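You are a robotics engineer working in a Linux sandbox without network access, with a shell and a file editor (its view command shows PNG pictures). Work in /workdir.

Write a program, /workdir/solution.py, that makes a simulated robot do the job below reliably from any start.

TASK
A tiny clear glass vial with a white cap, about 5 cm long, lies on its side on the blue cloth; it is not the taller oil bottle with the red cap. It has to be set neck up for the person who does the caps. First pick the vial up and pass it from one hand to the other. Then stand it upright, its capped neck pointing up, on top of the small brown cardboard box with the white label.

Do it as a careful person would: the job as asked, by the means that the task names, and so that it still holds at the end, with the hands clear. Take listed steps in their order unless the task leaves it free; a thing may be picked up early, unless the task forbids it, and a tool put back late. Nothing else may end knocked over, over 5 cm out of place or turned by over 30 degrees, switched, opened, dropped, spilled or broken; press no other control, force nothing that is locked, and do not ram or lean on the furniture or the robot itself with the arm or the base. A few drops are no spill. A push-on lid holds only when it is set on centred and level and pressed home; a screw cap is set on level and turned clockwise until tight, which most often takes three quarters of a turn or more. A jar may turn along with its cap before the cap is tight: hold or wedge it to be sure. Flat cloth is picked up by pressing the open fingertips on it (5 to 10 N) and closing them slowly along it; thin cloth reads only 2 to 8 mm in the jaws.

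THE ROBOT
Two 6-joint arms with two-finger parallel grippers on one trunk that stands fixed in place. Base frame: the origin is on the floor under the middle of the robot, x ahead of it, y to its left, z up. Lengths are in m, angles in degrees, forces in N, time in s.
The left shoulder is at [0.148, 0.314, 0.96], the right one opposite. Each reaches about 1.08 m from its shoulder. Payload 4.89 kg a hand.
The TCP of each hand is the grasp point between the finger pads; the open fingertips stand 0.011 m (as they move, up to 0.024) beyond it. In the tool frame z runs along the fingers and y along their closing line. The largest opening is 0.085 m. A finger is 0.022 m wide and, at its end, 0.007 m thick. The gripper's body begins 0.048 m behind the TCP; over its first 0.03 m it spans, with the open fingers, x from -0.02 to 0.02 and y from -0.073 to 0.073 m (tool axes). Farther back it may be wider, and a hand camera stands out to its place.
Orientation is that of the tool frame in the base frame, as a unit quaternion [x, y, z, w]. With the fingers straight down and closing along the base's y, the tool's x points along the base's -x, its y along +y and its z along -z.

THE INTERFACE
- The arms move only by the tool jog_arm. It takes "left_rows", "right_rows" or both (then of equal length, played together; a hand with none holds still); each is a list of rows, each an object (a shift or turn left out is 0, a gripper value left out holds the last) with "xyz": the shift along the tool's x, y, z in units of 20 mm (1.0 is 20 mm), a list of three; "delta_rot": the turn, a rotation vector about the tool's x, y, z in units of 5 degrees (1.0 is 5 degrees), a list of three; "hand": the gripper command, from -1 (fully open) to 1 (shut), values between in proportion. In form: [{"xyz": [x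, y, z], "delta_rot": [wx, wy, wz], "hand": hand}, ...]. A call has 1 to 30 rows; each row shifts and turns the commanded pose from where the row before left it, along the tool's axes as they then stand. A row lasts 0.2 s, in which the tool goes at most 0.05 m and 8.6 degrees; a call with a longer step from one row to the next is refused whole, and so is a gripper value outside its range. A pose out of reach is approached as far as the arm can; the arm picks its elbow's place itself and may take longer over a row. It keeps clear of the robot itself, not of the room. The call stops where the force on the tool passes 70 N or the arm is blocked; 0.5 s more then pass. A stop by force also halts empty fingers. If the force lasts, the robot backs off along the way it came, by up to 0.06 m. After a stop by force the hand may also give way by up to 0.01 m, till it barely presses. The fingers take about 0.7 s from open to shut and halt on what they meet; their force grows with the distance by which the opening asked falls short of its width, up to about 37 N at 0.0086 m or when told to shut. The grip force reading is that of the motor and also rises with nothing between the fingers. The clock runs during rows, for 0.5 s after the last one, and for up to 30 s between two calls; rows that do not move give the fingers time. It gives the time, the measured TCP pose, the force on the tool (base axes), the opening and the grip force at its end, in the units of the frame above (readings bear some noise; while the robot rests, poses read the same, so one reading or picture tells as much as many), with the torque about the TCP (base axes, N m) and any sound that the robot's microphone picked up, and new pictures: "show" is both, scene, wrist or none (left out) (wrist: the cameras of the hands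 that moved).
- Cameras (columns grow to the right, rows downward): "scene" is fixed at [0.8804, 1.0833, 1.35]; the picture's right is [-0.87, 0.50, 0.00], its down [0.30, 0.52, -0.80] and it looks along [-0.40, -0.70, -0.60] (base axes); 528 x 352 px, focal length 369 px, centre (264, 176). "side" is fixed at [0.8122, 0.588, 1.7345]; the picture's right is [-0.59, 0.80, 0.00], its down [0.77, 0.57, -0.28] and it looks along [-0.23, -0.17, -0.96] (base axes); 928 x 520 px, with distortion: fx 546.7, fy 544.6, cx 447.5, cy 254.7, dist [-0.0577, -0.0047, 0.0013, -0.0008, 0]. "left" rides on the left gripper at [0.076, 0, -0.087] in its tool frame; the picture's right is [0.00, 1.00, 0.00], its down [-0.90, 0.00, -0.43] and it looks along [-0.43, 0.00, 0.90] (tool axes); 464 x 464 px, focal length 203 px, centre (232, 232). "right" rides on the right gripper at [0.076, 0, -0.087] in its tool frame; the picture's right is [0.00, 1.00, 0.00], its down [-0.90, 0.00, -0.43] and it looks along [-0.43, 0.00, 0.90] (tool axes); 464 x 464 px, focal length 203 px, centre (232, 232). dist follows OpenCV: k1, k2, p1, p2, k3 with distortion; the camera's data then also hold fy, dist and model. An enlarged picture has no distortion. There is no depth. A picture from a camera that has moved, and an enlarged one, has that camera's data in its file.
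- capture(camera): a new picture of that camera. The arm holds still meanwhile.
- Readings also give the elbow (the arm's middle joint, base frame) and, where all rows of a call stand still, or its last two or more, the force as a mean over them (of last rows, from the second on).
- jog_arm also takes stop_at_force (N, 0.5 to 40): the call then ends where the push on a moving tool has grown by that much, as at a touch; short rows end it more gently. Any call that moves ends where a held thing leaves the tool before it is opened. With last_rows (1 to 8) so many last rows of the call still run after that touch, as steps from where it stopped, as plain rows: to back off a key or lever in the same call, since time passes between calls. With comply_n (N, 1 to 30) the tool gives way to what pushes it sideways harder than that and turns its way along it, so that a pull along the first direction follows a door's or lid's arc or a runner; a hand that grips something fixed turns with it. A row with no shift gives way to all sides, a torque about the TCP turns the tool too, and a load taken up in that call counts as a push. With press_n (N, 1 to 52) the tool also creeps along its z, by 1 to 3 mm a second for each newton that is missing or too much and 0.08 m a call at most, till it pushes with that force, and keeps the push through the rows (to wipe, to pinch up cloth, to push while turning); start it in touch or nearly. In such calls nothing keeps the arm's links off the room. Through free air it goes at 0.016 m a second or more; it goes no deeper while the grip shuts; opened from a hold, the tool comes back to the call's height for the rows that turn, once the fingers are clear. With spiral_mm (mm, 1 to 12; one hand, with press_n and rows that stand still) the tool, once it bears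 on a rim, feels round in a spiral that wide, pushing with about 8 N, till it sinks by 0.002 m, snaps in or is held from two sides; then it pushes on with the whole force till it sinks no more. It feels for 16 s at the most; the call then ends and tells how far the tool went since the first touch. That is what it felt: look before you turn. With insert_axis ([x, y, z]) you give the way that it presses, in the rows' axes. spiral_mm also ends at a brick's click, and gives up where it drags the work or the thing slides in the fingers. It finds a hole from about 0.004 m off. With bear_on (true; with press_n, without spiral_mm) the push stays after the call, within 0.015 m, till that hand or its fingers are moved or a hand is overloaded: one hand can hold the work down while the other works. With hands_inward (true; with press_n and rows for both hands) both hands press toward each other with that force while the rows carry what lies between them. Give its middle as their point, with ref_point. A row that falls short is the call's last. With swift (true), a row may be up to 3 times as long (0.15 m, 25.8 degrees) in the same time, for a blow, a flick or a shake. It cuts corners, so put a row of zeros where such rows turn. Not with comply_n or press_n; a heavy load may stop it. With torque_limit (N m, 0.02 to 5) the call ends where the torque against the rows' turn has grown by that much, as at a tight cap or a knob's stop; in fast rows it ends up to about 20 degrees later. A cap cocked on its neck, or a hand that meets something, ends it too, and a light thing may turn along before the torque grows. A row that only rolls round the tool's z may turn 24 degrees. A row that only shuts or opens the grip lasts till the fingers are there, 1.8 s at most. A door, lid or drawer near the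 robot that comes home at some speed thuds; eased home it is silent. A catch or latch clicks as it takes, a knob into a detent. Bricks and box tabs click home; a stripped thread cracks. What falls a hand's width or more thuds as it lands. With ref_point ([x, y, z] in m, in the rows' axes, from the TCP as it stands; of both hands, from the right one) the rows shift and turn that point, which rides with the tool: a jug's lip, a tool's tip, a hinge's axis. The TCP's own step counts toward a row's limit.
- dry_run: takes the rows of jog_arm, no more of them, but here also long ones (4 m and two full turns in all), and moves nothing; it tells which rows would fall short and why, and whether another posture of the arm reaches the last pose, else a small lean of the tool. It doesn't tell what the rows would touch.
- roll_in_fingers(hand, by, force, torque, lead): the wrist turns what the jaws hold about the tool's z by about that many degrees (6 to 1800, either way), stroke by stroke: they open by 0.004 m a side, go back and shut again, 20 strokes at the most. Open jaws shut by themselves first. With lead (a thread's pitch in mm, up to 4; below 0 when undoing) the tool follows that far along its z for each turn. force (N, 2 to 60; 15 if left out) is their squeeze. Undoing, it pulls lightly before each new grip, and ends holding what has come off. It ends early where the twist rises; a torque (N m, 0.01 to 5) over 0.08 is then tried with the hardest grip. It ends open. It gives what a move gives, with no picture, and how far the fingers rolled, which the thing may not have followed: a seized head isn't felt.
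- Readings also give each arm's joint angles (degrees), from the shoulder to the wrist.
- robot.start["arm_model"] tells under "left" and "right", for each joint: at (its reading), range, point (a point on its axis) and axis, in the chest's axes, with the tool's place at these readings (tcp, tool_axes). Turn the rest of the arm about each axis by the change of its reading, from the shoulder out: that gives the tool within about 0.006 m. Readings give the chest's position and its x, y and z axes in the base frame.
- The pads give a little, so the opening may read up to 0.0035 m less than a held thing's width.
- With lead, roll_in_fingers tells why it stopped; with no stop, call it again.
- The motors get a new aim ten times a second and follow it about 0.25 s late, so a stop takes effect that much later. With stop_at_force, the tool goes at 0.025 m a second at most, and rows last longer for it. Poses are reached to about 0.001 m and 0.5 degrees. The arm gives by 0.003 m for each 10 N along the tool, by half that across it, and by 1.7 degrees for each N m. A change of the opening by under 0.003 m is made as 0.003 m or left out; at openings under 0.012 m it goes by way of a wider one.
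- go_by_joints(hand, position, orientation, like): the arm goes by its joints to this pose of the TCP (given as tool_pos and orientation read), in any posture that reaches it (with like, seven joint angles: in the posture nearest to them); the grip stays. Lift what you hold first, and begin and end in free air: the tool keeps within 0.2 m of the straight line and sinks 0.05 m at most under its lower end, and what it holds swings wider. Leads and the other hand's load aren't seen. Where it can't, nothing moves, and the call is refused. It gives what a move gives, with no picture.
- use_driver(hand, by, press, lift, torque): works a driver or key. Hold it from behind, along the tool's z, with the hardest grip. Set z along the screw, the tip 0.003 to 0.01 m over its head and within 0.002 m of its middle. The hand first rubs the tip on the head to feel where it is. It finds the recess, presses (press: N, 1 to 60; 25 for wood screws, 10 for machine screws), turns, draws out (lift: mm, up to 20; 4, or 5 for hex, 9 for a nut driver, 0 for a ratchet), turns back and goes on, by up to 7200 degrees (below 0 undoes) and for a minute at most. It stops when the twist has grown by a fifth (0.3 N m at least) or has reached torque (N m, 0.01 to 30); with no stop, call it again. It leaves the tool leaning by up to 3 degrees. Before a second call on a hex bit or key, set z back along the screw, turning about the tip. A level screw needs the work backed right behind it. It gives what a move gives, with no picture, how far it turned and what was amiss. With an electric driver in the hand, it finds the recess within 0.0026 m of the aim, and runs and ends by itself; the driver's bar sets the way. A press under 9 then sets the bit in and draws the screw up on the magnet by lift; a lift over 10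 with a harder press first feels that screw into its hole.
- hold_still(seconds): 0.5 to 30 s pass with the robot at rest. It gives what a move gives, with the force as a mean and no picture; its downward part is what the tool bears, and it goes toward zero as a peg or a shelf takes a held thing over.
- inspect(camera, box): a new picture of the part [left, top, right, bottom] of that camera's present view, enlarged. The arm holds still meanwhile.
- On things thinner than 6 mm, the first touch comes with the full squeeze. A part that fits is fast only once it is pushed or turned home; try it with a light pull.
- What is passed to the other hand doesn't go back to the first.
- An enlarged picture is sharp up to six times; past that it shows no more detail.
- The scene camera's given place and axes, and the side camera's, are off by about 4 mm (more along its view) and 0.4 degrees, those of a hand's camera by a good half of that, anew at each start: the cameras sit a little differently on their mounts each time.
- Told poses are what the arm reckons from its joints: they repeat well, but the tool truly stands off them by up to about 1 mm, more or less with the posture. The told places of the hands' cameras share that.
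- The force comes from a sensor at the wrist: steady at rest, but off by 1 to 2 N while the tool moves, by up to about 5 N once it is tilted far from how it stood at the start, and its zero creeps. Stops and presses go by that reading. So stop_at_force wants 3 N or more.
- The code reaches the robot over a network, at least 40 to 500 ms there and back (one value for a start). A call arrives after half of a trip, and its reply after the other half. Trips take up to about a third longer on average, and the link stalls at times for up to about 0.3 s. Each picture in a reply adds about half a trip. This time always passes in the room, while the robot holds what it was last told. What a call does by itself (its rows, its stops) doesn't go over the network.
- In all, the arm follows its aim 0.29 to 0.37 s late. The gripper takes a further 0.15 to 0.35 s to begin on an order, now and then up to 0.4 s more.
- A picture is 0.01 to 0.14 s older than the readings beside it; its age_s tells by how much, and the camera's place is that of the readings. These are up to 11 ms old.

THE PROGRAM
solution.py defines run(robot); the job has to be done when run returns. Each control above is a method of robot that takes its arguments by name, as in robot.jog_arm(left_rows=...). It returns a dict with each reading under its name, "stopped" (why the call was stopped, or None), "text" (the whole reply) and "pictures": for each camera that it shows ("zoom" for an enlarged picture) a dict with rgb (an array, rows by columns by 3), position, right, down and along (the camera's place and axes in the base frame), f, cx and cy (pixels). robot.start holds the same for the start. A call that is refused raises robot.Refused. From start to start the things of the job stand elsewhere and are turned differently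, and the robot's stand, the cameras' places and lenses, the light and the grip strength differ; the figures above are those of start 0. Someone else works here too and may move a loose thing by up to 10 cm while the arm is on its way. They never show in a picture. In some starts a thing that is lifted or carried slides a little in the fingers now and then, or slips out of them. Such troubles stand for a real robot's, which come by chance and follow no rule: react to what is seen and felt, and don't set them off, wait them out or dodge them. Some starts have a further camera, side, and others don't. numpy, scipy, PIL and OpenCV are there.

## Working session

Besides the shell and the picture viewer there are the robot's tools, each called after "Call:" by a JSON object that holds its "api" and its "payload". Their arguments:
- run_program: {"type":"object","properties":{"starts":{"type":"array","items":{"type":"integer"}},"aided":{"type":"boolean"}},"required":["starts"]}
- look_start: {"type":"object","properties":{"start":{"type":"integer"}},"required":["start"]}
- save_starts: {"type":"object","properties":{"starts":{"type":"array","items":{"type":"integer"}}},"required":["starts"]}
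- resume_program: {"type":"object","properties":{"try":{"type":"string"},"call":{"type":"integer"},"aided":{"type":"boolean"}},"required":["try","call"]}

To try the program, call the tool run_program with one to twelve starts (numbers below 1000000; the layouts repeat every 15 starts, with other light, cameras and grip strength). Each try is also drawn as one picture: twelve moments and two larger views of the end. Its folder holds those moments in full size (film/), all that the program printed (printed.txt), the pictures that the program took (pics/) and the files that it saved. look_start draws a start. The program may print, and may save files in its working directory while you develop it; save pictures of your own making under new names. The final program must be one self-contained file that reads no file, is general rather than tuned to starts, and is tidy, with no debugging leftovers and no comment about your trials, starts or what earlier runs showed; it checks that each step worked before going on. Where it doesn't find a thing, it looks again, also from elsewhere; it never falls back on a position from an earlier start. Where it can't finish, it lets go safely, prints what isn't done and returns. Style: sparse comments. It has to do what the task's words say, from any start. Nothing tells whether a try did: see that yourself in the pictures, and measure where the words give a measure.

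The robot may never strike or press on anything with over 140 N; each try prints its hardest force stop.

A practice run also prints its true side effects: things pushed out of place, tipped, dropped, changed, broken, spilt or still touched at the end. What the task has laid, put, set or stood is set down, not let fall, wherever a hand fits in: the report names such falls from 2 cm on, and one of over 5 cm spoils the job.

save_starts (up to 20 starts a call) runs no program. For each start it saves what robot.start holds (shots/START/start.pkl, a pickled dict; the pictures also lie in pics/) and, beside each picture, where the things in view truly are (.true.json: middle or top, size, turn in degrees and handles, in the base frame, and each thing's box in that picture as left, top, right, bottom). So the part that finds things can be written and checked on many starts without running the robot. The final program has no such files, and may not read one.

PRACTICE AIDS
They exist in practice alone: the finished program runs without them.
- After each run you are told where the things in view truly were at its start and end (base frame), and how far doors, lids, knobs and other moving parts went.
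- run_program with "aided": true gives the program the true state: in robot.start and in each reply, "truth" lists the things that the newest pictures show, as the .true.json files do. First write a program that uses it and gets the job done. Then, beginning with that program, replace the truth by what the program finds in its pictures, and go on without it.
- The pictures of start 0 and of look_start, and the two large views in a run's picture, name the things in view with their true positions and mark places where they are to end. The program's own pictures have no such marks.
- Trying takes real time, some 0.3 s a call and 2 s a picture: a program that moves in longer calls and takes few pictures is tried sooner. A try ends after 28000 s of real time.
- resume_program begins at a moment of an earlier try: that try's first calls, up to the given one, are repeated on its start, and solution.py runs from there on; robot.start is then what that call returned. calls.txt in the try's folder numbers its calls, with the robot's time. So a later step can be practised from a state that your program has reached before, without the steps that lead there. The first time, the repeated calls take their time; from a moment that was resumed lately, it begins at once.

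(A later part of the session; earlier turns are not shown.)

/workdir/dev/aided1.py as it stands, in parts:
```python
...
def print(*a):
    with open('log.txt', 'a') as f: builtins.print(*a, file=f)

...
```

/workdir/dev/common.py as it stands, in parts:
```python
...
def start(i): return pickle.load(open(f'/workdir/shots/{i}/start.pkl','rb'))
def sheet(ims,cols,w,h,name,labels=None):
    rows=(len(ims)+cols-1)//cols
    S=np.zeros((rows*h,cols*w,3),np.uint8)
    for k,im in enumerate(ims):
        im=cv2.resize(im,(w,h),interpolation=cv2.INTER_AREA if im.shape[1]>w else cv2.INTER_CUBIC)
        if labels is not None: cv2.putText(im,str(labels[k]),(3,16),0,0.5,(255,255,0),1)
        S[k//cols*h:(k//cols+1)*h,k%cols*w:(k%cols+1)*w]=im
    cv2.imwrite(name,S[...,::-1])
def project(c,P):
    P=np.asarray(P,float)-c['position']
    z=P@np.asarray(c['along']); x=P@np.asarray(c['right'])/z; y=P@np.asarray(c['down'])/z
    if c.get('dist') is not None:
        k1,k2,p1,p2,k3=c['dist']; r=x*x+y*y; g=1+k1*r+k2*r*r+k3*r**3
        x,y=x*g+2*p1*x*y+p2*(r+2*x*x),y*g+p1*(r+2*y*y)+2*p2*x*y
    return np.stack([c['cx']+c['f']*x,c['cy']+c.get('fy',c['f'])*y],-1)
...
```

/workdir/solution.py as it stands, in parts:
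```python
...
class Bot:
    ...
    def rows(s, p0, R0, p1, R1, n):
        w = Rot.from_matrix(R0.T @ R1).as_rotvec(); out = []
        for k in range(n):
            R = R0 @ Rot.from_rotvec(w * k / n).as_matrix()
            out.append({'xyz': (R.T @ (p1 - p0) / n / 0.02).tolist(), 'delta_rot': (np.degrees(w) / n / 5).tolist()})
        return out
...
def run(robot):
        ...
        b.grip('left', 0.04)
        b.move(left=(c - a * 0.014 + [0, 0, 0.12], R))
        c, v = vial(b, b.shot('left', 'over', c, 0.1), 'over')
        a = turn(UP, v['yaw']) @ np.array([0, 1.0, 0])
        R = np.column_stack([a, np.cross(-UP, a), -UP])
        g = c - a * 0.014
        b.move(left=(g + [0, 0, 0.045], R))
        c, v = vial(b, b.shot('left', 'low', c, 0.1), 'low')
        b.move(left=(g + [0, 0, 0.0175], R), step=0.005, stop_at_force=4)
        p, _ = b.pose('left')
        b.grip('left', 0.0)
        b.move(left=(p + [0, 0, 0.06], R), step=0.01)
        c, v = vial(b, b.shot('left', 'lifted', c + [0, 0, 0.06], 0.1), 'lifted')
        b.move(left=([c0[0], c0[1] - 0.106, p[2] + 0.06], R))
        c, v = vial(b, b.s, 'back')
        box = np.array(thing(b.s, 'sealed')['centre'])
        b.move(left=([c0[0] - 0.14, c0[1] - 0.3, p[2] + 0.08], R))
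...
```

```bash
cd /workdir; cat > dev/p1_vision.py <<'E'
"""Pick up the glass vial, pass it to the other hand and stand it, cap up, on the cardboard box."""
from collections import namedtuple

import cv2
import numpy as np
from scipy import ndimage
from scipy.spatial.transform import Rotation

X, Y, UP = np.eye(3)
BENCH = 0.76

# The vial's radius, and the places of its foot, cap rim and cap top along its axis.
RADIUS, FOOT, RIM, TOP = 0.0085, -0.026, 0.014, 0.030
BOX_HALF, LABEL_HALF, BOX_HEIGHT = (0.055, 0.035), (0.040, 0.0225), 0.05

# A vial's middle and the way to its cap, or the middle and the long way of the box's top.
Found = namedtuple("Found", "at axis score")


# ---------------------------------------------------------------- geometry

def unit(v):
    return v / np.maximum(np.linalg.norm(v, axis=-1, keepdims=True), 1e-9)


def dot(a, b):
    return np.sum(a * b, axis=-1, keepdims=True)


def heading(angle):
    return np.stack([np.cos(angle), np.sin(angle), np.zeros_like(angle)], -1)


def bearing(v):
    return np.arctan2(v[..., 1], v[..., 0])


def minimise(cost, start, spread, rounds=12, count=300):
    """Cross-entropy search; cost(samples, progress) rates a batch of parameter vectors."""
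    rng = np.random.default_rng(0)
    best = mean = np.array(start, float)
    spread = np.array(spread, float)
    for k in range(rounds):
        samples = mean + spread * rng.standard_normal((count, len(mean)))
        samples[:2] = best, mean
        costs = cost(samples, k / (rounds - 1))
        elite = samples[np.argsort(costs)[:count // 10]]
        best, mean, spread = elite[0], elite.mean(0), 0.75 * elite.std(0) + 0.25 * spread
    return best, costs.min()


# ---------------------------------------------------------------- seeing

class View:
    """A picture with its camera, its colour classes and its edges sorted by direction."""
    BINS = 16

    def __init__(self, picture, shift=0.0):
        self.picture = picture
        self.eye = np.asarray(picture["position"], float) + shift
        self.axes = np.array([picture[k] for k in ("right", "down", "along")], float)
        self.rgb = cv2.GaussianBlur(np.asarray(picture["rgb"], np.float32), (0, 0), 1.0)
        r, g, b = np.moveaxis(self.rgb + 1, -1, 0)
        self.cloth = (r < 0.48 * b) & (g < 0.72 * b) & (b > 25)
        self.white = (self.rgb.min(-1) > 0.72 * self.rgb.max(-1)) & (g > 55)
        self.brown = (r > 1.25 * b) & (g > 1.1 * b) & (r > g) & (g > 0.6 * r)
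        self.gaps = None

    def project(self, points):
        x, y, z = np.moveaxis((points - self.eye) @ self.axes.T, -1, 0)
        x, y = np.clip([x, y] / np.maximum(z, 1e-6), -1.5, 1.5)
        pic = self.picture
        if pic.get("dist") is not None:
            k1, k2, p1, p2, k3 = pic["dist"]
            rr = x * x + y * y
            gain = 1 + rr * (k1 + rr * (k2 + rr * k3))
            x, y = (x * gain + 2 * p1 * x * y + p2 * (rr + 2 * x * x),
                    y * gain + 2 * p2 * x * y + p1 * (rr + 2 * y * y))
        return np.stack([pic["cx"] + pic["f"] * x, pic["cy"] + pic.get("fy", pic["f"]) * y], -1)

    def pixels(self, uv):
        size = np.array(self.rgb.shape[1::-1])
        cell = np.clip(uv, 0, size - 1).astype(int)
        return cell[..., 1], cell[..., 0], np.all((uv >= 0) & (uv < size), -1)

    def shows(self, mask, points):
        row, col, inside = self.pixels(self.project(points))
        return mask[row, col] & inside

    def find_edges(self):
        gx, gy = (cv2.Sobel(self.rgb, cv2.CV_32F, *d) for d in ((1, 0), (0, 1)))
        channel = np.argmax(np.hypot(gx, gy), -1)[..., None]
        gx, gy = (8 * np.take_along_axis(g, channel, -1)[..., 0] for g in (gx, gy))
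        grain = max(np.percentile(np.hypot(gx, gy), 35), 40.0)
        edges = cv2.Canny(gx.astype(np.int16), gy.astype(np.int16), 2.5 * grain, 4.5 * grain,
                          L2gradient=True) > 0
        along = np.arctan2(gx, -gy)
        self.gaps = np.stack([
            cv2.distanceTransform(
                np.uint8(~(edges & (np.abs(np.sin(along - np.pi * k / self.BINS)) < 0.3))), cv2.DIST_L2, 5)
            for k in range(self.BINS)])

    def support(self, points, tangents, slack):
        """For each outline point, 1 if an edge runs along it, down to 0 if none is within slack (m)."""
        if self.gaps is None:
            self.find_edges()
        uv = self.project(points)
        way = bearing(self.project(points + 0.001 * tangents) - uv)
        row, col, inside = self.pixels(uv)
        gap = self.gaps[np.rint(way * self.BINS / np.pi).astype(int) % self.BINS, row, col]
        depth = np.maximum((points - self.eye) @ self.axes[2], 0.01)
        return inside * np.maximum(1 - (gap / np.hypot(slack * self.picture["f"] / depth, 1.5)) ** 2, 0)


def vial_outline(eye, at, axis):
    """Points and tangents of the vial's outline as seen from eye, and spots on its cap."""
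    at, axis = at[:, None], axis[:, None]
    height = dot(eye - at, axis)
    near = unit(eye - at - height * axis)
    side = np.cross(axis, near)
    lengths = np.r_[np.linspace(FOOT + 0.003, RIM - 0.003, 7), np.linspace(RIM + 0.002, TOP - 0.003, 4)]
    points = [at + lengths[:, None] * axis + s * RADIUS * side for s in (-1, 1)]
    tangents = [np.broadcast_to(axis, points[0].shape)] * 2
    arc = np.linspace(-1.0, 1.0, 6)[:, None]
    for level, far in ((TOP, height > TOP), (RIM, False), (FOOT, height < FOOT)):
        out = np.where(far, -near, near)
        points.append(at + level * axis + 0.93 * RADIUS * (np.cos(arc) * out + np.sin(arc) * side))
        tangents.append(np.cos(arc) * side - np.sin(arc) * out)
    spots = [at + level * axis + RADIUS * (np.cos(0.8 * arc) * near + np.sin(0.8 * arc) * side)
             for level in (RIM + 0.004, TOP - 0.004)]
    return [np.concatenate(part, 1) for part in (points, tangents, spots)]


def rate_vial(view, at, axis, slack):
    points, tangents, spots = vial_outline(view.eye, at, axis)
    return view.support(points, tangents, slack).mean(1) * (0.4 + 0.6 * view.shows(view.white, spots).mean(1))


def rectangle(at, axis, half):
    at, axis = at[:, None], axis[:, None]
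    across = np.cross(UP, axis)
    steps = np.linspace(-0.85, 0.85, 6)[:, None]
    sides = [(at + sign * a * u + steps * b * v, v + 0 * steps)
             for a, u, b, v in ((half[0], axis, half[1], across), (half[1], across, half[0], axis))
             for sign in (-1, 1)]
    return [np.concatenate(part, 1) for part in zip(*sides)]


def rate_box(view, at, axis, slack):
    edges = sum(view.support(*rectangle(at, axis, half), slack).mean(1) for half in (BOX_HALF, LABEL_HALF))
    border = view.shows(view.brown, rectangle(at, axis, np.add(BOX_HALF, LABEL_HALF) / 2)[0])
    label = view.shows(view.white, rectangle(at, axis, np.subtract(LABEL_HALF, 0.004))[0])
    return 0.3 * edges + 0.4 * (border & label).mean(1)
E
cat > dev/t1.py <<'E'
import pickle,glob,sys
from common import sheet
from p1_vision import *
def tv(s):
    T={t['name']:t for t in s['truth']}; v=T['small glass vial']; c=np.array(v['centre'])
    cap=T.get('white vial cap')
    a=unit(np.array(cap['centre'])-c) if cap else heading(np.radians(185.))
    b=T['sealed box of earth screws']
    return c,a,np.array(b['centre'])+[0,0,.025],heading(np.radians(b['yaw']))
def draw(v,pts,col,im=None):
    if im is None:
        im=v.picture['rgb'].copy()
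        if v.gaps is None: v.find_edges()
        im[v.gaps.min(0)==0]=(0,255,0)
    for p in v.project(pts.reshape(-1,3)): cv2.circle(im,(int(p[0]),int(p[1])),2,col,-1)
    return im
if __name__=='__main__':
  ims=[];lab=[]
  for k,f in enumerate(sorted(glob.glob('../runs/004*/shots.pkl'))):
    S=pickle.load(open(f,'rb')); out=[]
    for s in S:
        if s['tag'] not in('over_z','low_z','near_z','above_z','stood_z'): continue
        v=View(s['pic']); c,a,b,ba=tv(s)
        if s['tag'] in('over_z','low_z'): a=heading(np.radians(185.)); c[2]=.7685
        p,cost=minimise(lambda P,t:-rate_vial(v,c+P,np.tile(a,(len(P),1)),0.003*(1-t)+0.0007),[0,0,0],[.002]*3)
        R=Rotation.from_quat(s['state'][s['cam']+'_orientation']).as_matrix()
        out.append('%s %.2f'%(np.round(R.T@p*1000,1),-cost))
        if k in (0,4,7): ims.append(draw(v,vial_outline(v.eye,(c+p)[None],a[None])[0],(255,0,0)));lab.append(s['tag']+s['cam']+' %.2f'%-cost)
        if k in (0,4,7):
            for h in (BOX_HALF,LABEL_HALF): draw(v,rectangle((b+p)[None],ba[None],h)[0],(255,0,255),ims[-1])
    print(' '.join(' '.join(out).split()))
  sheet(ims,6,330,330,'a.png',lab)
E
cd dev; time python3 t1.py
```

```text
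[ 2.8 -1.2 -2.2] 0.95 [ 2.4 -1.2 -0.9] 0.93 [ 1.8 -1.3 -1.1] 0.81 [ 2.4 -0.9 -1. ] 0.81 [ 0.6 -0.6 3.1] 0.60 [ 3.6 -0. -1.8] 0.20 [ 0.4 -0.2 0.5] 0.84 [ 1.3 -0.2 -0.4] 0.79
[ 2.6 -0.3 -1.8] 0.95 [ 2.6 -0.2 -1.5] 0.95 [-0.4 -0.1 -3. ] 0.66 [ 3. 0.4 -1.5] 0.88 [ 0.5 0.6 -4.2] 0.67 [1.7 1. 0.9] 0.33 [-0. 0.1 -3.4] 0.87 [ 2.7 1.2 -0.7] 0.85
[-0.4 -1.4 1.3] 0.94 [-0.2 -1.5 2.4] 0.93 [ 1.1 -0.8 -0.5] 0.68 [-0.5 -1.5 3.8] 0.73 [0.3 0.2 0.7] 0.75 [ 4. -2.5 -3.2] 0.21 [ 0.9 0.7 -1. ] 0.81 [-0.6 -1.9 0.3] 0.83
[ 0.9 -2.7 -8.5] 0.89 [ 0.5 -2.8 -6.6] 0.76 [ 3.7 -3.5 1.1] 0.71 [ 1.1 -0.8 -6.2] 0.74 [ 1.3 -2.7 2.3] 0.67 [-3.3 -0.4 -1.4] 0.18 [ 4.6 -2.8 -0.5] 0.84 [ 1.4 0.5 -3.1] 0.75
[ 3.5 1.5 -2.6] 0.95 [ 2.9 1.7 -1.5] 0.95 [-1.2 -0.2 -2.2] 0.72 [ 3.1 3. -1.9] 0.86 [-3.8 -0. 1.7] 0.56 [ 3.8 1.7 -2. ] 0.19 [-0.7 -0.1 -4.5] 0.82 [ 3.3 2.4 -1.4] 0.76
[-0.6 -1.7 2.2] 0.95 [-0.5 -1.5 3. ] 0.94 [ 1.2 -1.7 -2.3] 0.72 [ 0.1 -0.1 3.5] 0.84 [ 1. -2.6 -1. ] 0.65 [-1.5 -1.1 3.9] 0.19 [ 2.1 -1.3 -3.5] 0.84 [-2. -1.2 0.1] 0.91
[-2.2 -3.4 1. ] 0.95 [-2. -3.2 1.6] 0.93 [ 2.1 -1.3 -2.5] 0.63 [-1.4 -2.4 2.1] 0.79 [-1.7 -1.1 1.2] 0.61 [-1.2 -3.1 -0.6] 0.27 [ 3.1 -0.8 -4. ] 0.83 [-2.8 -3.5 1.9] 0.84
[ 2.1 1. -0.8] 0.95 [ 2. 0.9 -0.5] 0.95 [-2. -2.3 -3. ] 0.76 [ 2.5 0.6 -0.3] 0.83 [-3. -1.6 -0.2] 0.71 [ 3.7 0.1 -0.5] 0.30 [-2.6 -1. -1.6] 0.85 [ 2. 1.3 -0.1] 0.88
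[ 0.9 -0.1 -0.5] 0.96 [ 0.9 -0.3 -0.1] 0.95 [ 2.1 -1.4 -1.6] 0.68 [2. 1.2 0.9] 0.81 [ 2.5 -0.4 -0.7] 0.64 [ 0.7 2.1 -1.2] 0.18 [ 2.5 -0.6 -2.4] 0.80 [ 1.9 2.1 -2.5] 0.89
[ 0.1 -2.9 -3.5] 0.96 [ 0.5 -3.7 -3.1] 0.96 [ 1.6 0.9 -0.6] 0.52 [ 0.7 -3.2 -3.9] 0.80 [ 0.8 -1.4 0.2] 0.44 [ 0.7 -4.2 2.6] 0.13 [ 2.8 1. -3.8] 0.88 [-0.5 -1.9 -0.5] 0.86
[ 0.6 2.2 -0.6] 0.95 [ 0.9 1.9 -0.1] 0.94 [-1.7 -3.2 -0.9] 0.68 [ 0.2 1.3 -0.7] 0.88 [-1.7 -2.4 0.9] 0.69 [ 0.6 2.3 -2.7] 0.25 [-1.9 -2.6 0.3] 0.85 [-1. 2.1 -2.5] 0.83
[0.7 0.5 0.5] 0.96 [0.8 0.6 1.2] 0.95 [ 1.7 -1.9 -0.4] 0.62 [1.5 0.3 2.1] 0.83 [-0.4 -0.1 2.6] 0.58 [-0.2 -3.1 0.5] 0.17 [ 1.2 -0.7 0.1] 0.89 [-0.5 -0.2 0.1] 0.87
real	0m7.952s
user	0m7.933s
sys	0m0.196s
```

View /workdir/dev/a.png

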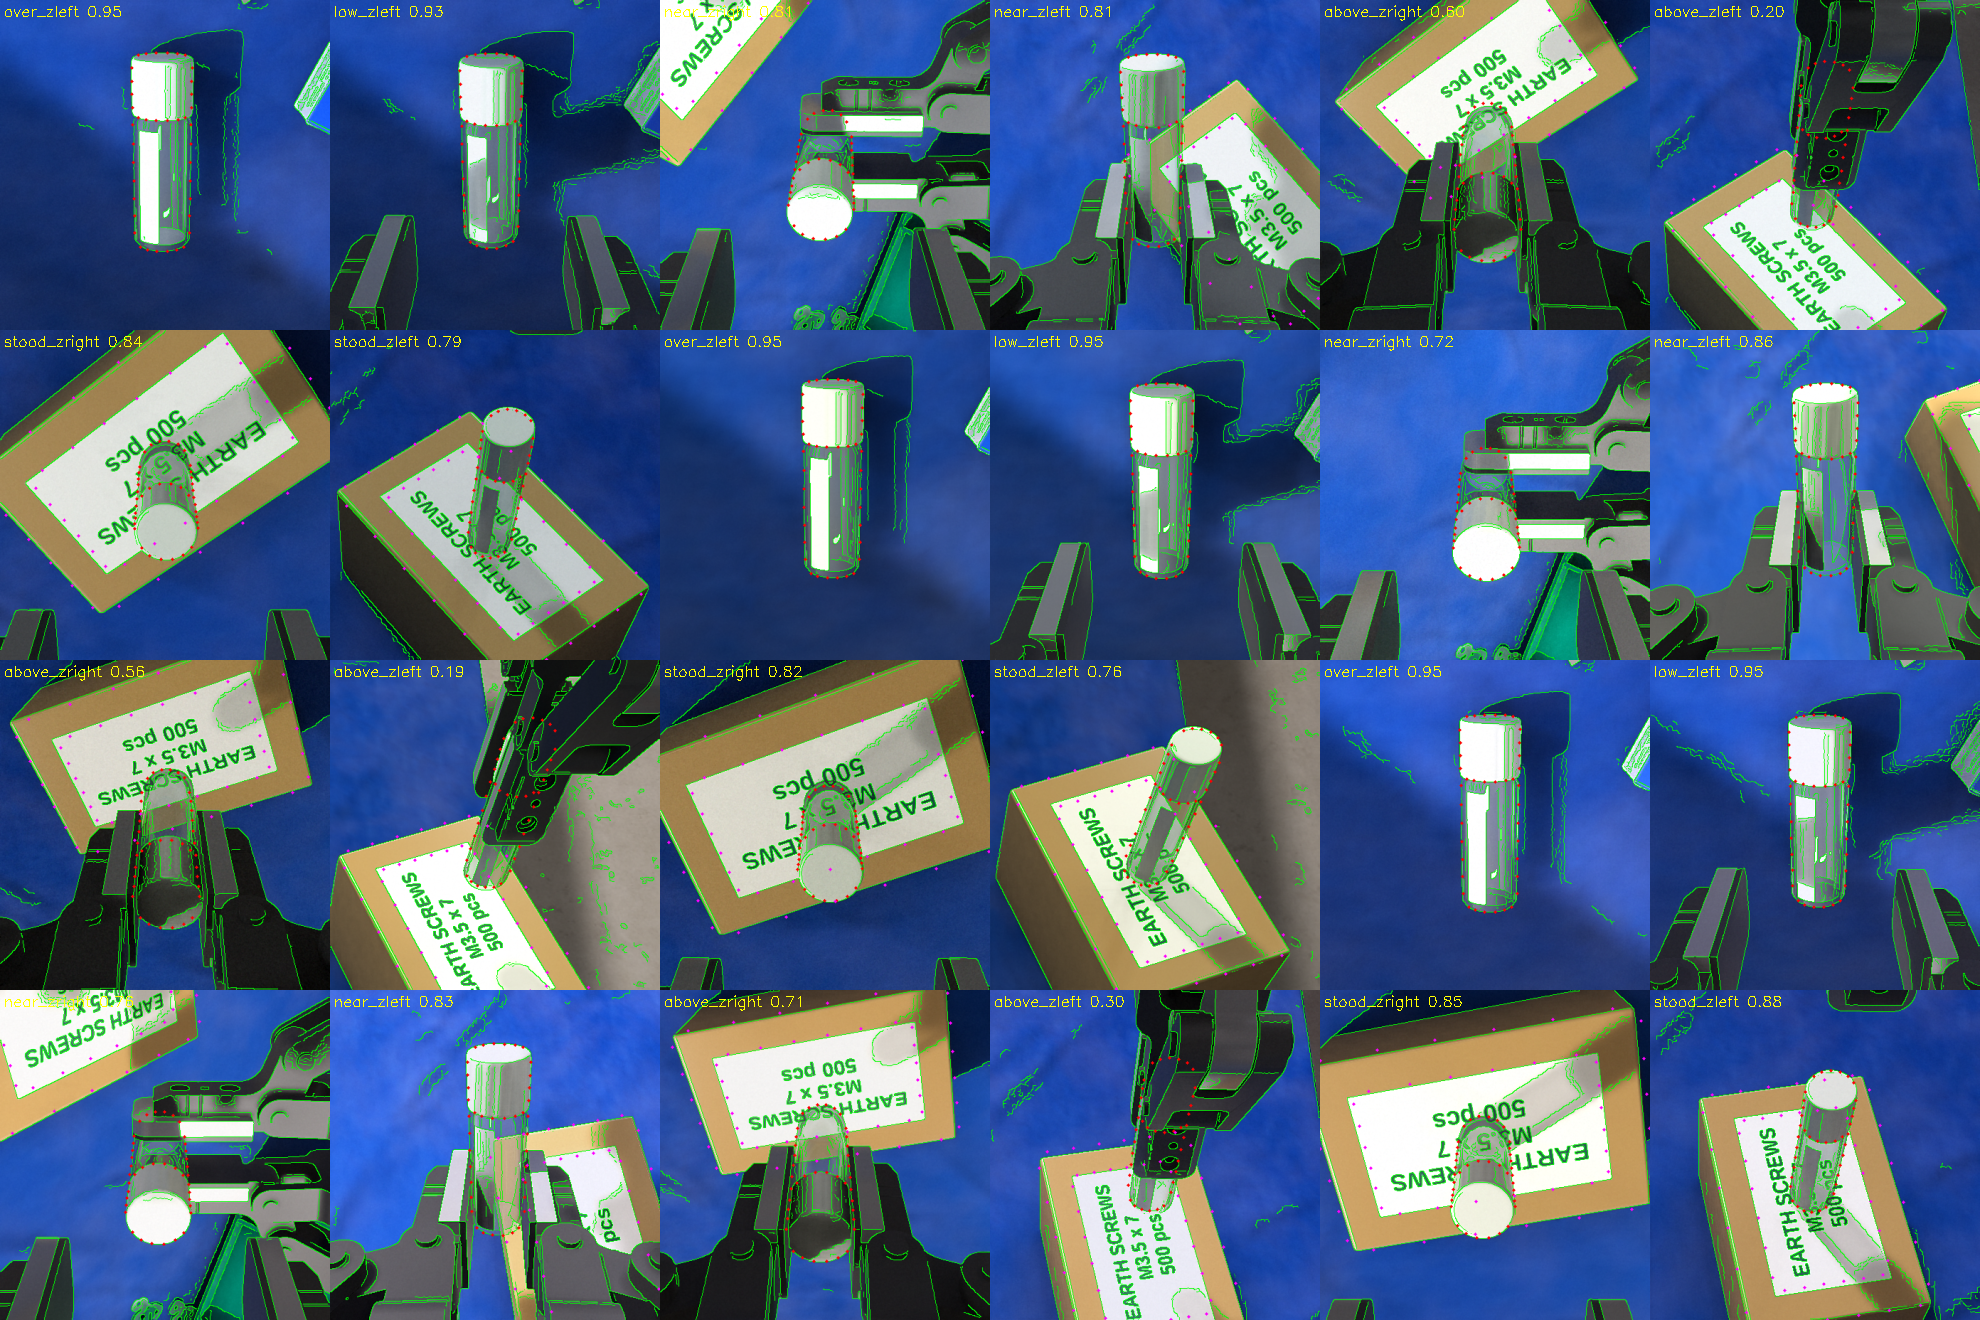

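```bash
cd /workdir/dev; cat > t2.py <<'E'
from common import sheet,start
from p1_vision import *
import pickle
ims=[]
Zs,Ys=np.meshgrid(np.arange(0.03,-0.05,-0.0002),np.arange(-0.08,0.08,0.0002),indexing='ij')
def rect(pic,st,h):
    p=np.array(st[h+'_tool_pos']);R=Rotation.from_quat(st[h+'_orientation']).as_matrix()
    v=View(pic); uv=(v.project(p+np.stack([Ys*0+0.011,Ys,Zs],-1)@R.T)-0.5).astype(np.float32)
    im=cv2.remap(pic['rgb'],uv[...,0],uv[...,1],cv2.INTER_CUBIC); im=(255*(im/255)**0.7).astype(np.uint8)
    im[::50,::4]=(255,0,0); im[::4,::50]=(255,0,0); return im
for i,h in [(0,'right'),(3,'left'),(5,'right')]:
    s=start(i); ims.append(rect(s['pictures'][h],s,h))
s=[s for s in pickle.load(open('../runs/004_start9/shots.pkl','rb')) if s['tag']=='low_z'][0]
ims.append(rect(s['pic'],s['state'],'left'))
sheet(ims,2,800,400,'a.png')
E
python3 t2.py
```

```text
(no output)
```

View /workdir/dev/a.png

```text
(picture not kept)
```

```bash
cd /workdir/dev; cat > t3.py <<'E'
from common import sheet,start
from p1_vision import *
from t1 import draw
def pads(w,inner=0.0013,outer=0.0065,tip=0.0095,root=-0.0235):
    pts=[];tan=[]
    for s in (-1,1):
        for x,y in ((0.011,inner),(0.011,outer),(-0.011,0.0)):
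            for z in np.linspace(-0.02,0.003,4): pts.append([x,s*(w/2+y),z]);tan.append(UP)
        for z in (tip,root):
            for y in np.linspace(0.0028,0.005,4): pts.append([0.011,s*(w/2+y),z]);tan.append(Y)
    return np.array(pts),np.array(tan)
if __name__=='__main__':
  D=[];ims=[]
  for i in range(20):
    s=start(i);o=[]
    for h in('left','right'):
        p=np.array(s[h+'_tool_pos']);R=Rotation.from_quat(s[h+'_orientation']).as_matrix()
        v=View(s['pictures'][h]);P,T=pads(s[h+'_grip_width'])
        f=lambda S,t:-v.support(p+(P+S[:,None])@R.T,T@R.T,0.002*(1-t)+0.0003).mean(1)
        G=np.mgrid[-10:11,-10:11,-12:13].reshape(3,-1).T*0.001
        d,c=minimise(lambda S,t:f(S,1),G[np.argmin(f(G,0.8))],[0.001]*3)
        o.append('%s %.2f'%(np.round(d*1000,1),-c));D.append(d)
    print(i,*o)
  print(np.mean(D,0)*1000,np.std(D,0)*1000)
E
time python3 t3.py
```

```text
0 [ 2.6 -1.4 -3.7] 0.72 [ 0.3 -3.1  0.9] 0.89
1 [ 2.3 -0.9 -3.2] 0.85 [-0.1 -0.1  0.8] 0.91
2 [ 3.3  1.7 -4.1] 0.85 [-0.8  0.5 -3.9] 0.91
3 [-0.  -0.3  0.8] 0.91 [ 1.6 -1.2 -4.3] 0.90
4 [-1.9 -2.7 -0.8] 0.87 [ 2.8 -1.1 -5.1] 0.87
5 [ 2.9  0.3 -2.5] 0.91 [-4.1 -1.6 -1.3] 0.93
6 [ 1.   1.  -3.3] 0.96 [ 1.6 -0.1 -2.9] 0.98
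7 [ 0.7 -2.6 -5.8] 0.89 [ 3.3  1.2 -4.6] 0.94
8 [ 0.8  1.4 -2.7] 0.93 [-2.3 -1.7  0.3] 0.95
9 [ 0.4  0.2 -0.3] 0.89 [ 0.3 -0.8 -0.8] 0.87
10 [ 2.7  0.4 -3.9] 0.90 [ 1.1  0.5 -5.1] 0.95
11 [-0.2 -0.7 -0. ] 0.86 [-0.7  1.  -1.7] 0.93
12 [  2.2  -0.4 -13.1] 0.82 [ 3.8 -3.4 -0.9] 0.96
13 [ 0.8 -0.5 -3.8] 0.89 [ 2.9  0.5 -1.4] 0.91
14 [-0.1 -0.3 -3.9] 0.93 [ 1.1  0.8 -5.5] 0.94
15 [ 0.3 -1.  -3.9] 0.87 [ 1.8 -0.1 -6.3] 0.88
16 [-0.8 -0.9 -0.9] 0.86 [ 1.9 -0.8 -1.5] 0.93
17 [ 0.1  1.2 -4.5] 0.90 [ 0.3  1.4 -8.2] 0.94
18 [-1.2  2.5 -2.3] 0.87 [ 0.6  0.4 -4.9] 0.98
19 [ 0.3  1.1 -0.4] 0.90 [-0.7 -2.5 -1.1] 0.96
[ 0.77516885 -0.30764132 -2.99083149] [1.64725951 1.36350364 2.69430674]
real	0m5.067s
user	0m4.801s
sys	0m0.416s
```

```bash
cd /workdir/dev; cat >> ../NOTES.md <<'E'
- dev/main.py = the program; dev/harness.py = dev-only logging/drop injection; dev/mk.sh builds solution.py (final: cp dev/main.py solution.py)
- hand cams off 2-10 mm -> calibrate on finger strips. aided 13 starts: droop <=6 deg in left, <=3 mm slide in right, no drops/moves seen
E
cat > main.py <<'E'
"""Pick up the glass vial, pass it to the other hand and stand it, cap up, on the cardboard box."""
from collections import namedtuple
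from itertools import product

import cv2
import numpy as np
from scipy import ndimage
from scipy.spatial.distance import cdist
from scipy.spatial.transform import Rotation

X, Y, Z = np.eye(3)
DOWN = np.diag([-1.0, 1.0, -1.0])
OTHER = {"left": "right", "right": "left"}
OUTWARD = {"left": Y, "right": -Y}

# The room: bench top, tallest thing on it, and the corner of the pillar by the left shoulder.
BENCH, TALLEST = 0.76, 0.15
PILLAR_SHORT_OF_BENCH, PILLAR_Y = 0.265, 0.583

# The vial's radius, and the places of its foot, cap rim and cap top along its axis.
RADIUS, FOOT, RIM, TOP = 0.0085, -0.026, 0.014, 0.030
BOX_HALF, LABEL_HALF, BOX_HEIGHT = (0.055, 0.035), (0.040, 0.0225), 0.05

# Fingertip beyond the TCP when nearly shut, half a pad's width, and the opening to approach with.
TIP, PAD, AJAR, WIDE = 0.0235, 0.011, 0.036, 0.085

# A vial's middle and the way to its cap, or the middle and the long way of the box's top.
Found = namedtuple("Found", "at axis score")


class Setback(Exception):
    """A step did not work, and the job has to be taken up again from where things now are."""


# ---------------------------------------------------------------- geometry

def unit(v):
    return v / np.maximum(np.linalg.norm(v, axis=-1, keepdims=True), 1e-9)


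def dot(a, b):
    return np.sum(a * b, axis=-1, keepdims=True)


def heading(angle):
    return np.stack([np.cos(angle), np.sin(angle), np.zeros_like(angle)], -1)


def bearing(v):
    return np.arctan2(v[..., 1], v[..., 0])


def apart(a, b):
    return np.linalg.norm((np.asarray(a) - b)[..., :2], axis=-1)


def degrees_between(a, b):
    return np.degrees(np.arccos(np.clip(a @ b, -1, 1)))


def turn(axis, degrees):
    return Rotation.from_rotvec(np.radians(degrees) * axis).as_matrix()


def swing(a, b):
    return turn(unit(np.cross(a, b)), degrees_between(a, b))


def frame(z, toward_x):
    y = unit(np.cross(z, toward_x))
    return np.column_stack([np.cross(y, z), y, z])


def level_grid(low, high, step, height):
    x, y = np.mgrid[low[0]:high[0]:step, low[1]:high[1]:step]
    return np.stack([x, y, np.full_like(x, height)], -1)


def over_box(box, points, margin=0.0):
    offset = points - box.at
    return ((np.abs(offset @ box.axis) < BOX_HALF[0] + margin)
            & (np.abs(offset @ np.cross(Z, box.axis)) < BOX_HALF[1] + margin))


def minimise(cost, start, spread, rounds=12, count=300):
    """Cross-entropy search; cost(samples, progress) rates a batch of parameter vectors."""
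    rng = np.random.default_rng(0)
    best = mean = np.array(start, float)
    spread = np.array(spread, float)
    for k in range(rounds):
        samples = mean + spread * rng.standard_normal((count, len(mean)))
        samples[:2] = best, mean
        costs = cost(samples, k / (rounds - 1))
        elite = samples[np.argsort(costs)[:count // 10]]
        best, mean, spread = elite[0], elite.mean(0), 0.75 * elite.std(0) + 0.25 * spread
    return best, costs.min()


# ---------------------------------------------------------------- seeing

class View:
    """A picture with its camera, its colour classes and its edges sorted by direction."""
    BINS = 16

    def __init__(self, picture, shift=0.0):
        self.picture = picture
        self.eye = np.asarray(picture["position"], float) + shift
        self.axes = np.array([picture[k] for k in ("right", "down", "along")], float)
        self.rgb = cv2.GaussianBlur(np.asarray(picture["rgb"], np.float32), (0, 0), 1.0)
        self.size = np.array(self.rgb.shape[1::-1])
        r, g, b = np.moveaxis(self.rgb + 1, -1, 0)
        self.cloth = (r < 0.5 * b) & (g < 0.72 * b) & (b > 25)
        self.white = (self.rgb.min(-1) > 0.72 * self.rgb.max(-1)) & (g > 55)
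        self.brown = (r > 1.2 * b) & (g > 1.1 * b) & (r > 0.98 * g) & (g > 0.6 * r)
        self.gaps = None

    def project(self, points):
        x, y, z = np.moveaxis((points - self.eye) @ self.axes.T, -1, 0)
        x, y = np.clip(np.array([x, y]) / np.maximum(z, 1e-6), -1.5, 1.5)
        pic = self.picture
        if pic.get("dist") is not None:
            k1, k2, p1, p2, k3 = np.r_[pic["dist"], np.zeros(5)][:5]
            rr = x * x + y * y
            gain = 1 + rr * (k1 + rr * (k2 + rr * k3))
            x, y = (x * gain + 2 * p1 * x * y + p2 * (rr + 2 * x * x),
                    y * gain + 2 * p2 * x * y + p1 * (rr + 2 * y * y))
        return np.stack([pic["cx"] + pic["f"] * x, pic["cy"] + pic.get("fy", pic["f"]) * y], -1)

    def scale(self, points):
        return self.picture["f"] / np.maximum((points - self.eye) @ self.axes[2], 0.01)

    def pixels(self, uv):
        cell = np.clip(uv, 0, self.size - 1).astype(int)
        return cell[..., 1], cell[..., 0], np.all((uv >= 0) & (uv < self.size), -1)

    def shows(self, mask, points):
        row, col, inside = self.pixels(self.project(points))
        return mask[row, col] & inside

    def find_edges(self):
        gx, gy = (cv2.Sobel(self.rgb, cv2.CV_32F, *order) for order in ((1, 0), (0, 1)))
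        channel = np.argmax(np.hypot(gx, gy), -1)[..., None]
        gx, gy = (8 * np.take_along_axis(g, channel, -1)[..., 0] for g in (gx, gy))
        grain = max(float(np.percentile(np.hypot(gx, gy), 35)), 40.0)
        edges = cv2.Canny(gx.astype(np.int16), gy.astype(np.int16), 2.5 * grain, 4.5 * grain,
                          L2gradient=True) > 0
        along = np.arctan2(gx, -gy)
        aligned = (edges & (np.abs(np.sin(along - np.pi * k / self.BINS)) < 0.3) for k in range(self.BINS))
        self.gaps = np.stack([cv2.distanceTransform(np.uint8(~mask), cv2.DIST_L2, 5) for mask in aligned])

    def support(self, points, tangents, slack):
        """For each outline point, 1 if an edge runs along it, down to 0 if none is within slack (m)."""
        if self.gaps is None:
            self.find_edges()
        uv = self.project(points)
        way = bearing(self.project(points + 0.001 * tangents) - uv)
        row, col, inside = self.pixels(uv)
        gap = self.gaps[np.rint(way * self.BINS / np.pi).astype(int) % self.BINS, row, col]
        return inside * np.maximum(1 - (gap / np.hypot(slack * self.scale(points), 1.5)) ** 2, 0)


def vial_outline(eye, at, axis):
    """Points and tangents of the vial's outline as seen from eye, and spots on its cap."""
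    at, axis = at[:, None], axis[:, None]
    height = dot(eye - at, axis)
    near = unit(eye - at - height * axis)
    side = np.cross(axis, near)
    lengths = np.r_[np.linspace(FOOT + 0.003, RIM - 0.003, 7), np.linspace(RIM + 0.002, TOP - 0.003, 4)]
    points = [at + lengths[:, None] * axis + sign * RADIUS * side for sign in (-1, 1)]
    tangents = [np.broadcast_to(axis, points[0].shape)] * 2
    arc = np.linspace(-1.0, 1.0, 6)[:, None]
    for level, far in ((TOP, height > TOP), (RIM, False), (FOOT, height < FOOT)):
        out = np.where(far, -near, near)
        points.append(at + level * axis + 0.93 * RADIUS * (np.cos(arc) * out + np.sin(arc) * side))
        tangents.append(np.cos(arc) * side - np.sin(arc) * out)
    spots = [at + level * axis + RADIUS * (np.cos(0.8 * arc) * near + np.sin(0.8 * arc) * side)
             for level in (RIM + 0.004, TOP - 0.004)]
    return [np.concatenate(part, 1) for part in (points, tangents, spots)]


def rate_vial(view, at, axis, slack):
    points, tangents, spots = vial_outline(view.eye, at, axis)
    return view.support(points, tangents, slack).mean(1) * (0.4 + 0.6 * view.shows(view.white, spots).mean(1))


def rectangle(at, axis, half):
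    at, axis = at[:, None], axis[:, None]
    across = np.cross(Z, axis)
    steps = np.linspace(-0.85, 0.85, 6)[:, None]
    sides = [(at + sign * a * u + steps * b * v, v + 0 * steps)
             for a, u, b, v in ((half[0], axis, half[1], across), (half[1], across, half[0], axis))
             for sign in (-1, 1)]
    return [np.concatenate(part, 1) for part in zip(*sides)]


def rate_box(view, at, axis, slack):
    edges = sum(view.support(*rectangle(at, axis, half), slack).mean(1) for half in (BOX_HALF, LABEL_HALF))
    border = view.shows(view.brown, rectangle(at, axis, np.add(BOX_HALF, LABEL_HALF) / 2)[0])
    label = view.shows(view.white, rectangle(at, axis, np.subtract(LABEL_HALF, 0.004))[0])
    return 0.35 * edges + 0.3 * (border & label).mean(1)


def refine(view, rate, guess):
    """Fit place, distance and turn about the vertical of a thing that rests on something level."""
    sight = unit(view.eye - guess.at)

    def pose(s):
        axis = Rotation.from_rotvec(s[:, 3:] * Z).apply(guess.axis)
        return guess.at + s[:, :3] @ np.array([X, Y, sight]), axis

    best, cost = minimise(lambda s, done: -rate(view, *pose(s), 0.004 - 0.0032 * done),
                          np.zeros(4), [0.002, 0.002, 0.008, 0.1])
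    at, axis = pose(best[None])
    return Found(at[0], axis[0], -cost)


def best_fits(view, rate, at, axis, count):
    """The best of many trial poses, well apart from each other, refined and ranked."""
    if not len(at):
        return []
    scores = np.concatenate([rate(view, at[k:k + 4000], axis[k:k + 4000], 0.0035)
                             for k in range(0, len(at), 4000)])
    fits = []
    while len(fits) < count and scores.max() > 0.35:
        k = np.argmax(scores)
        fits.append(refine(view, rate, Found(at[k], axis[k], scores[k])))
        scores[(np.linalg.norm(at - at[k], axis=1) < 0.015) & (axis @ axis[k] > 0.7)] = 0
    return sorted(fits, key=lambda fit: -fit.score)


def see_vials(view, low, high, box, count=4):
    """Likely vials between two corners, lying or standing, on the bench or on the box."""
    middle_of_cap = (RIM + TOP) / 2
    ring = heading(np.radians(np.arange(0, 360, 45)))
    ats, axes = [], []
    for on_box, standing in product((False, True) if box else (False,), (False, True)):
        height = BENCH + on_box * BOX_HEIGHT + (middle_of_cap - FOOT if standing else RADIUS)
        caps = level_grid(low, high, 0.003, height).reshape(-1, 3)
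        caps = caps[view.shows(view.white, caps)]
        if box:
            caps = caps[over_box(box, caps, 0.02 if on_box else -0.005) == on_box]
        caps = caps[view.shows(view.white, caps[:, None] + 0.004 * ring).mean(1) > 0.8]
        if not on_box:
            caps = caps[view.shows(view.white, caps[:, None] + 0.017 * ring).mean(1) < 0.7]
        ways = Z[None] if standing else heading(np.radians(np.arange(0, 360, 10)))
        ats.append((caps[:, None] - middle_of_cap * ways).reshape(-1, 3))
        axes.append(np.tile(ways, (len(caps), 1)))
    return best_fits(view, rate_vial, np.concatenate(ats), np.concatenate(axes), count)


def see_box(view, low, high):
    grid = level_grid(low, high, 0.005, BENCH + BOX_HEIGHT)
    white = ndimage.uniform_filter(1.0 * view.shows(view.white, grid), 7)
    brown = ndimage.uniform_filter(1.0 * view.shows(view.brown, grid), 19)
    middles = grid[(white > 0.4) & (brown > 0.12)]
    ways = heading(np.radians(np.arange(0, 180, 10)))
    fits = best_fits(view, rate_box, np.repeat(middles, len(ways), 0), np.tile(ways, (len(middles), 1)), 2)
    return fits[0] if fits and fits[0].score > 0.6 else None


def mount_error(view, at, axes, opening):
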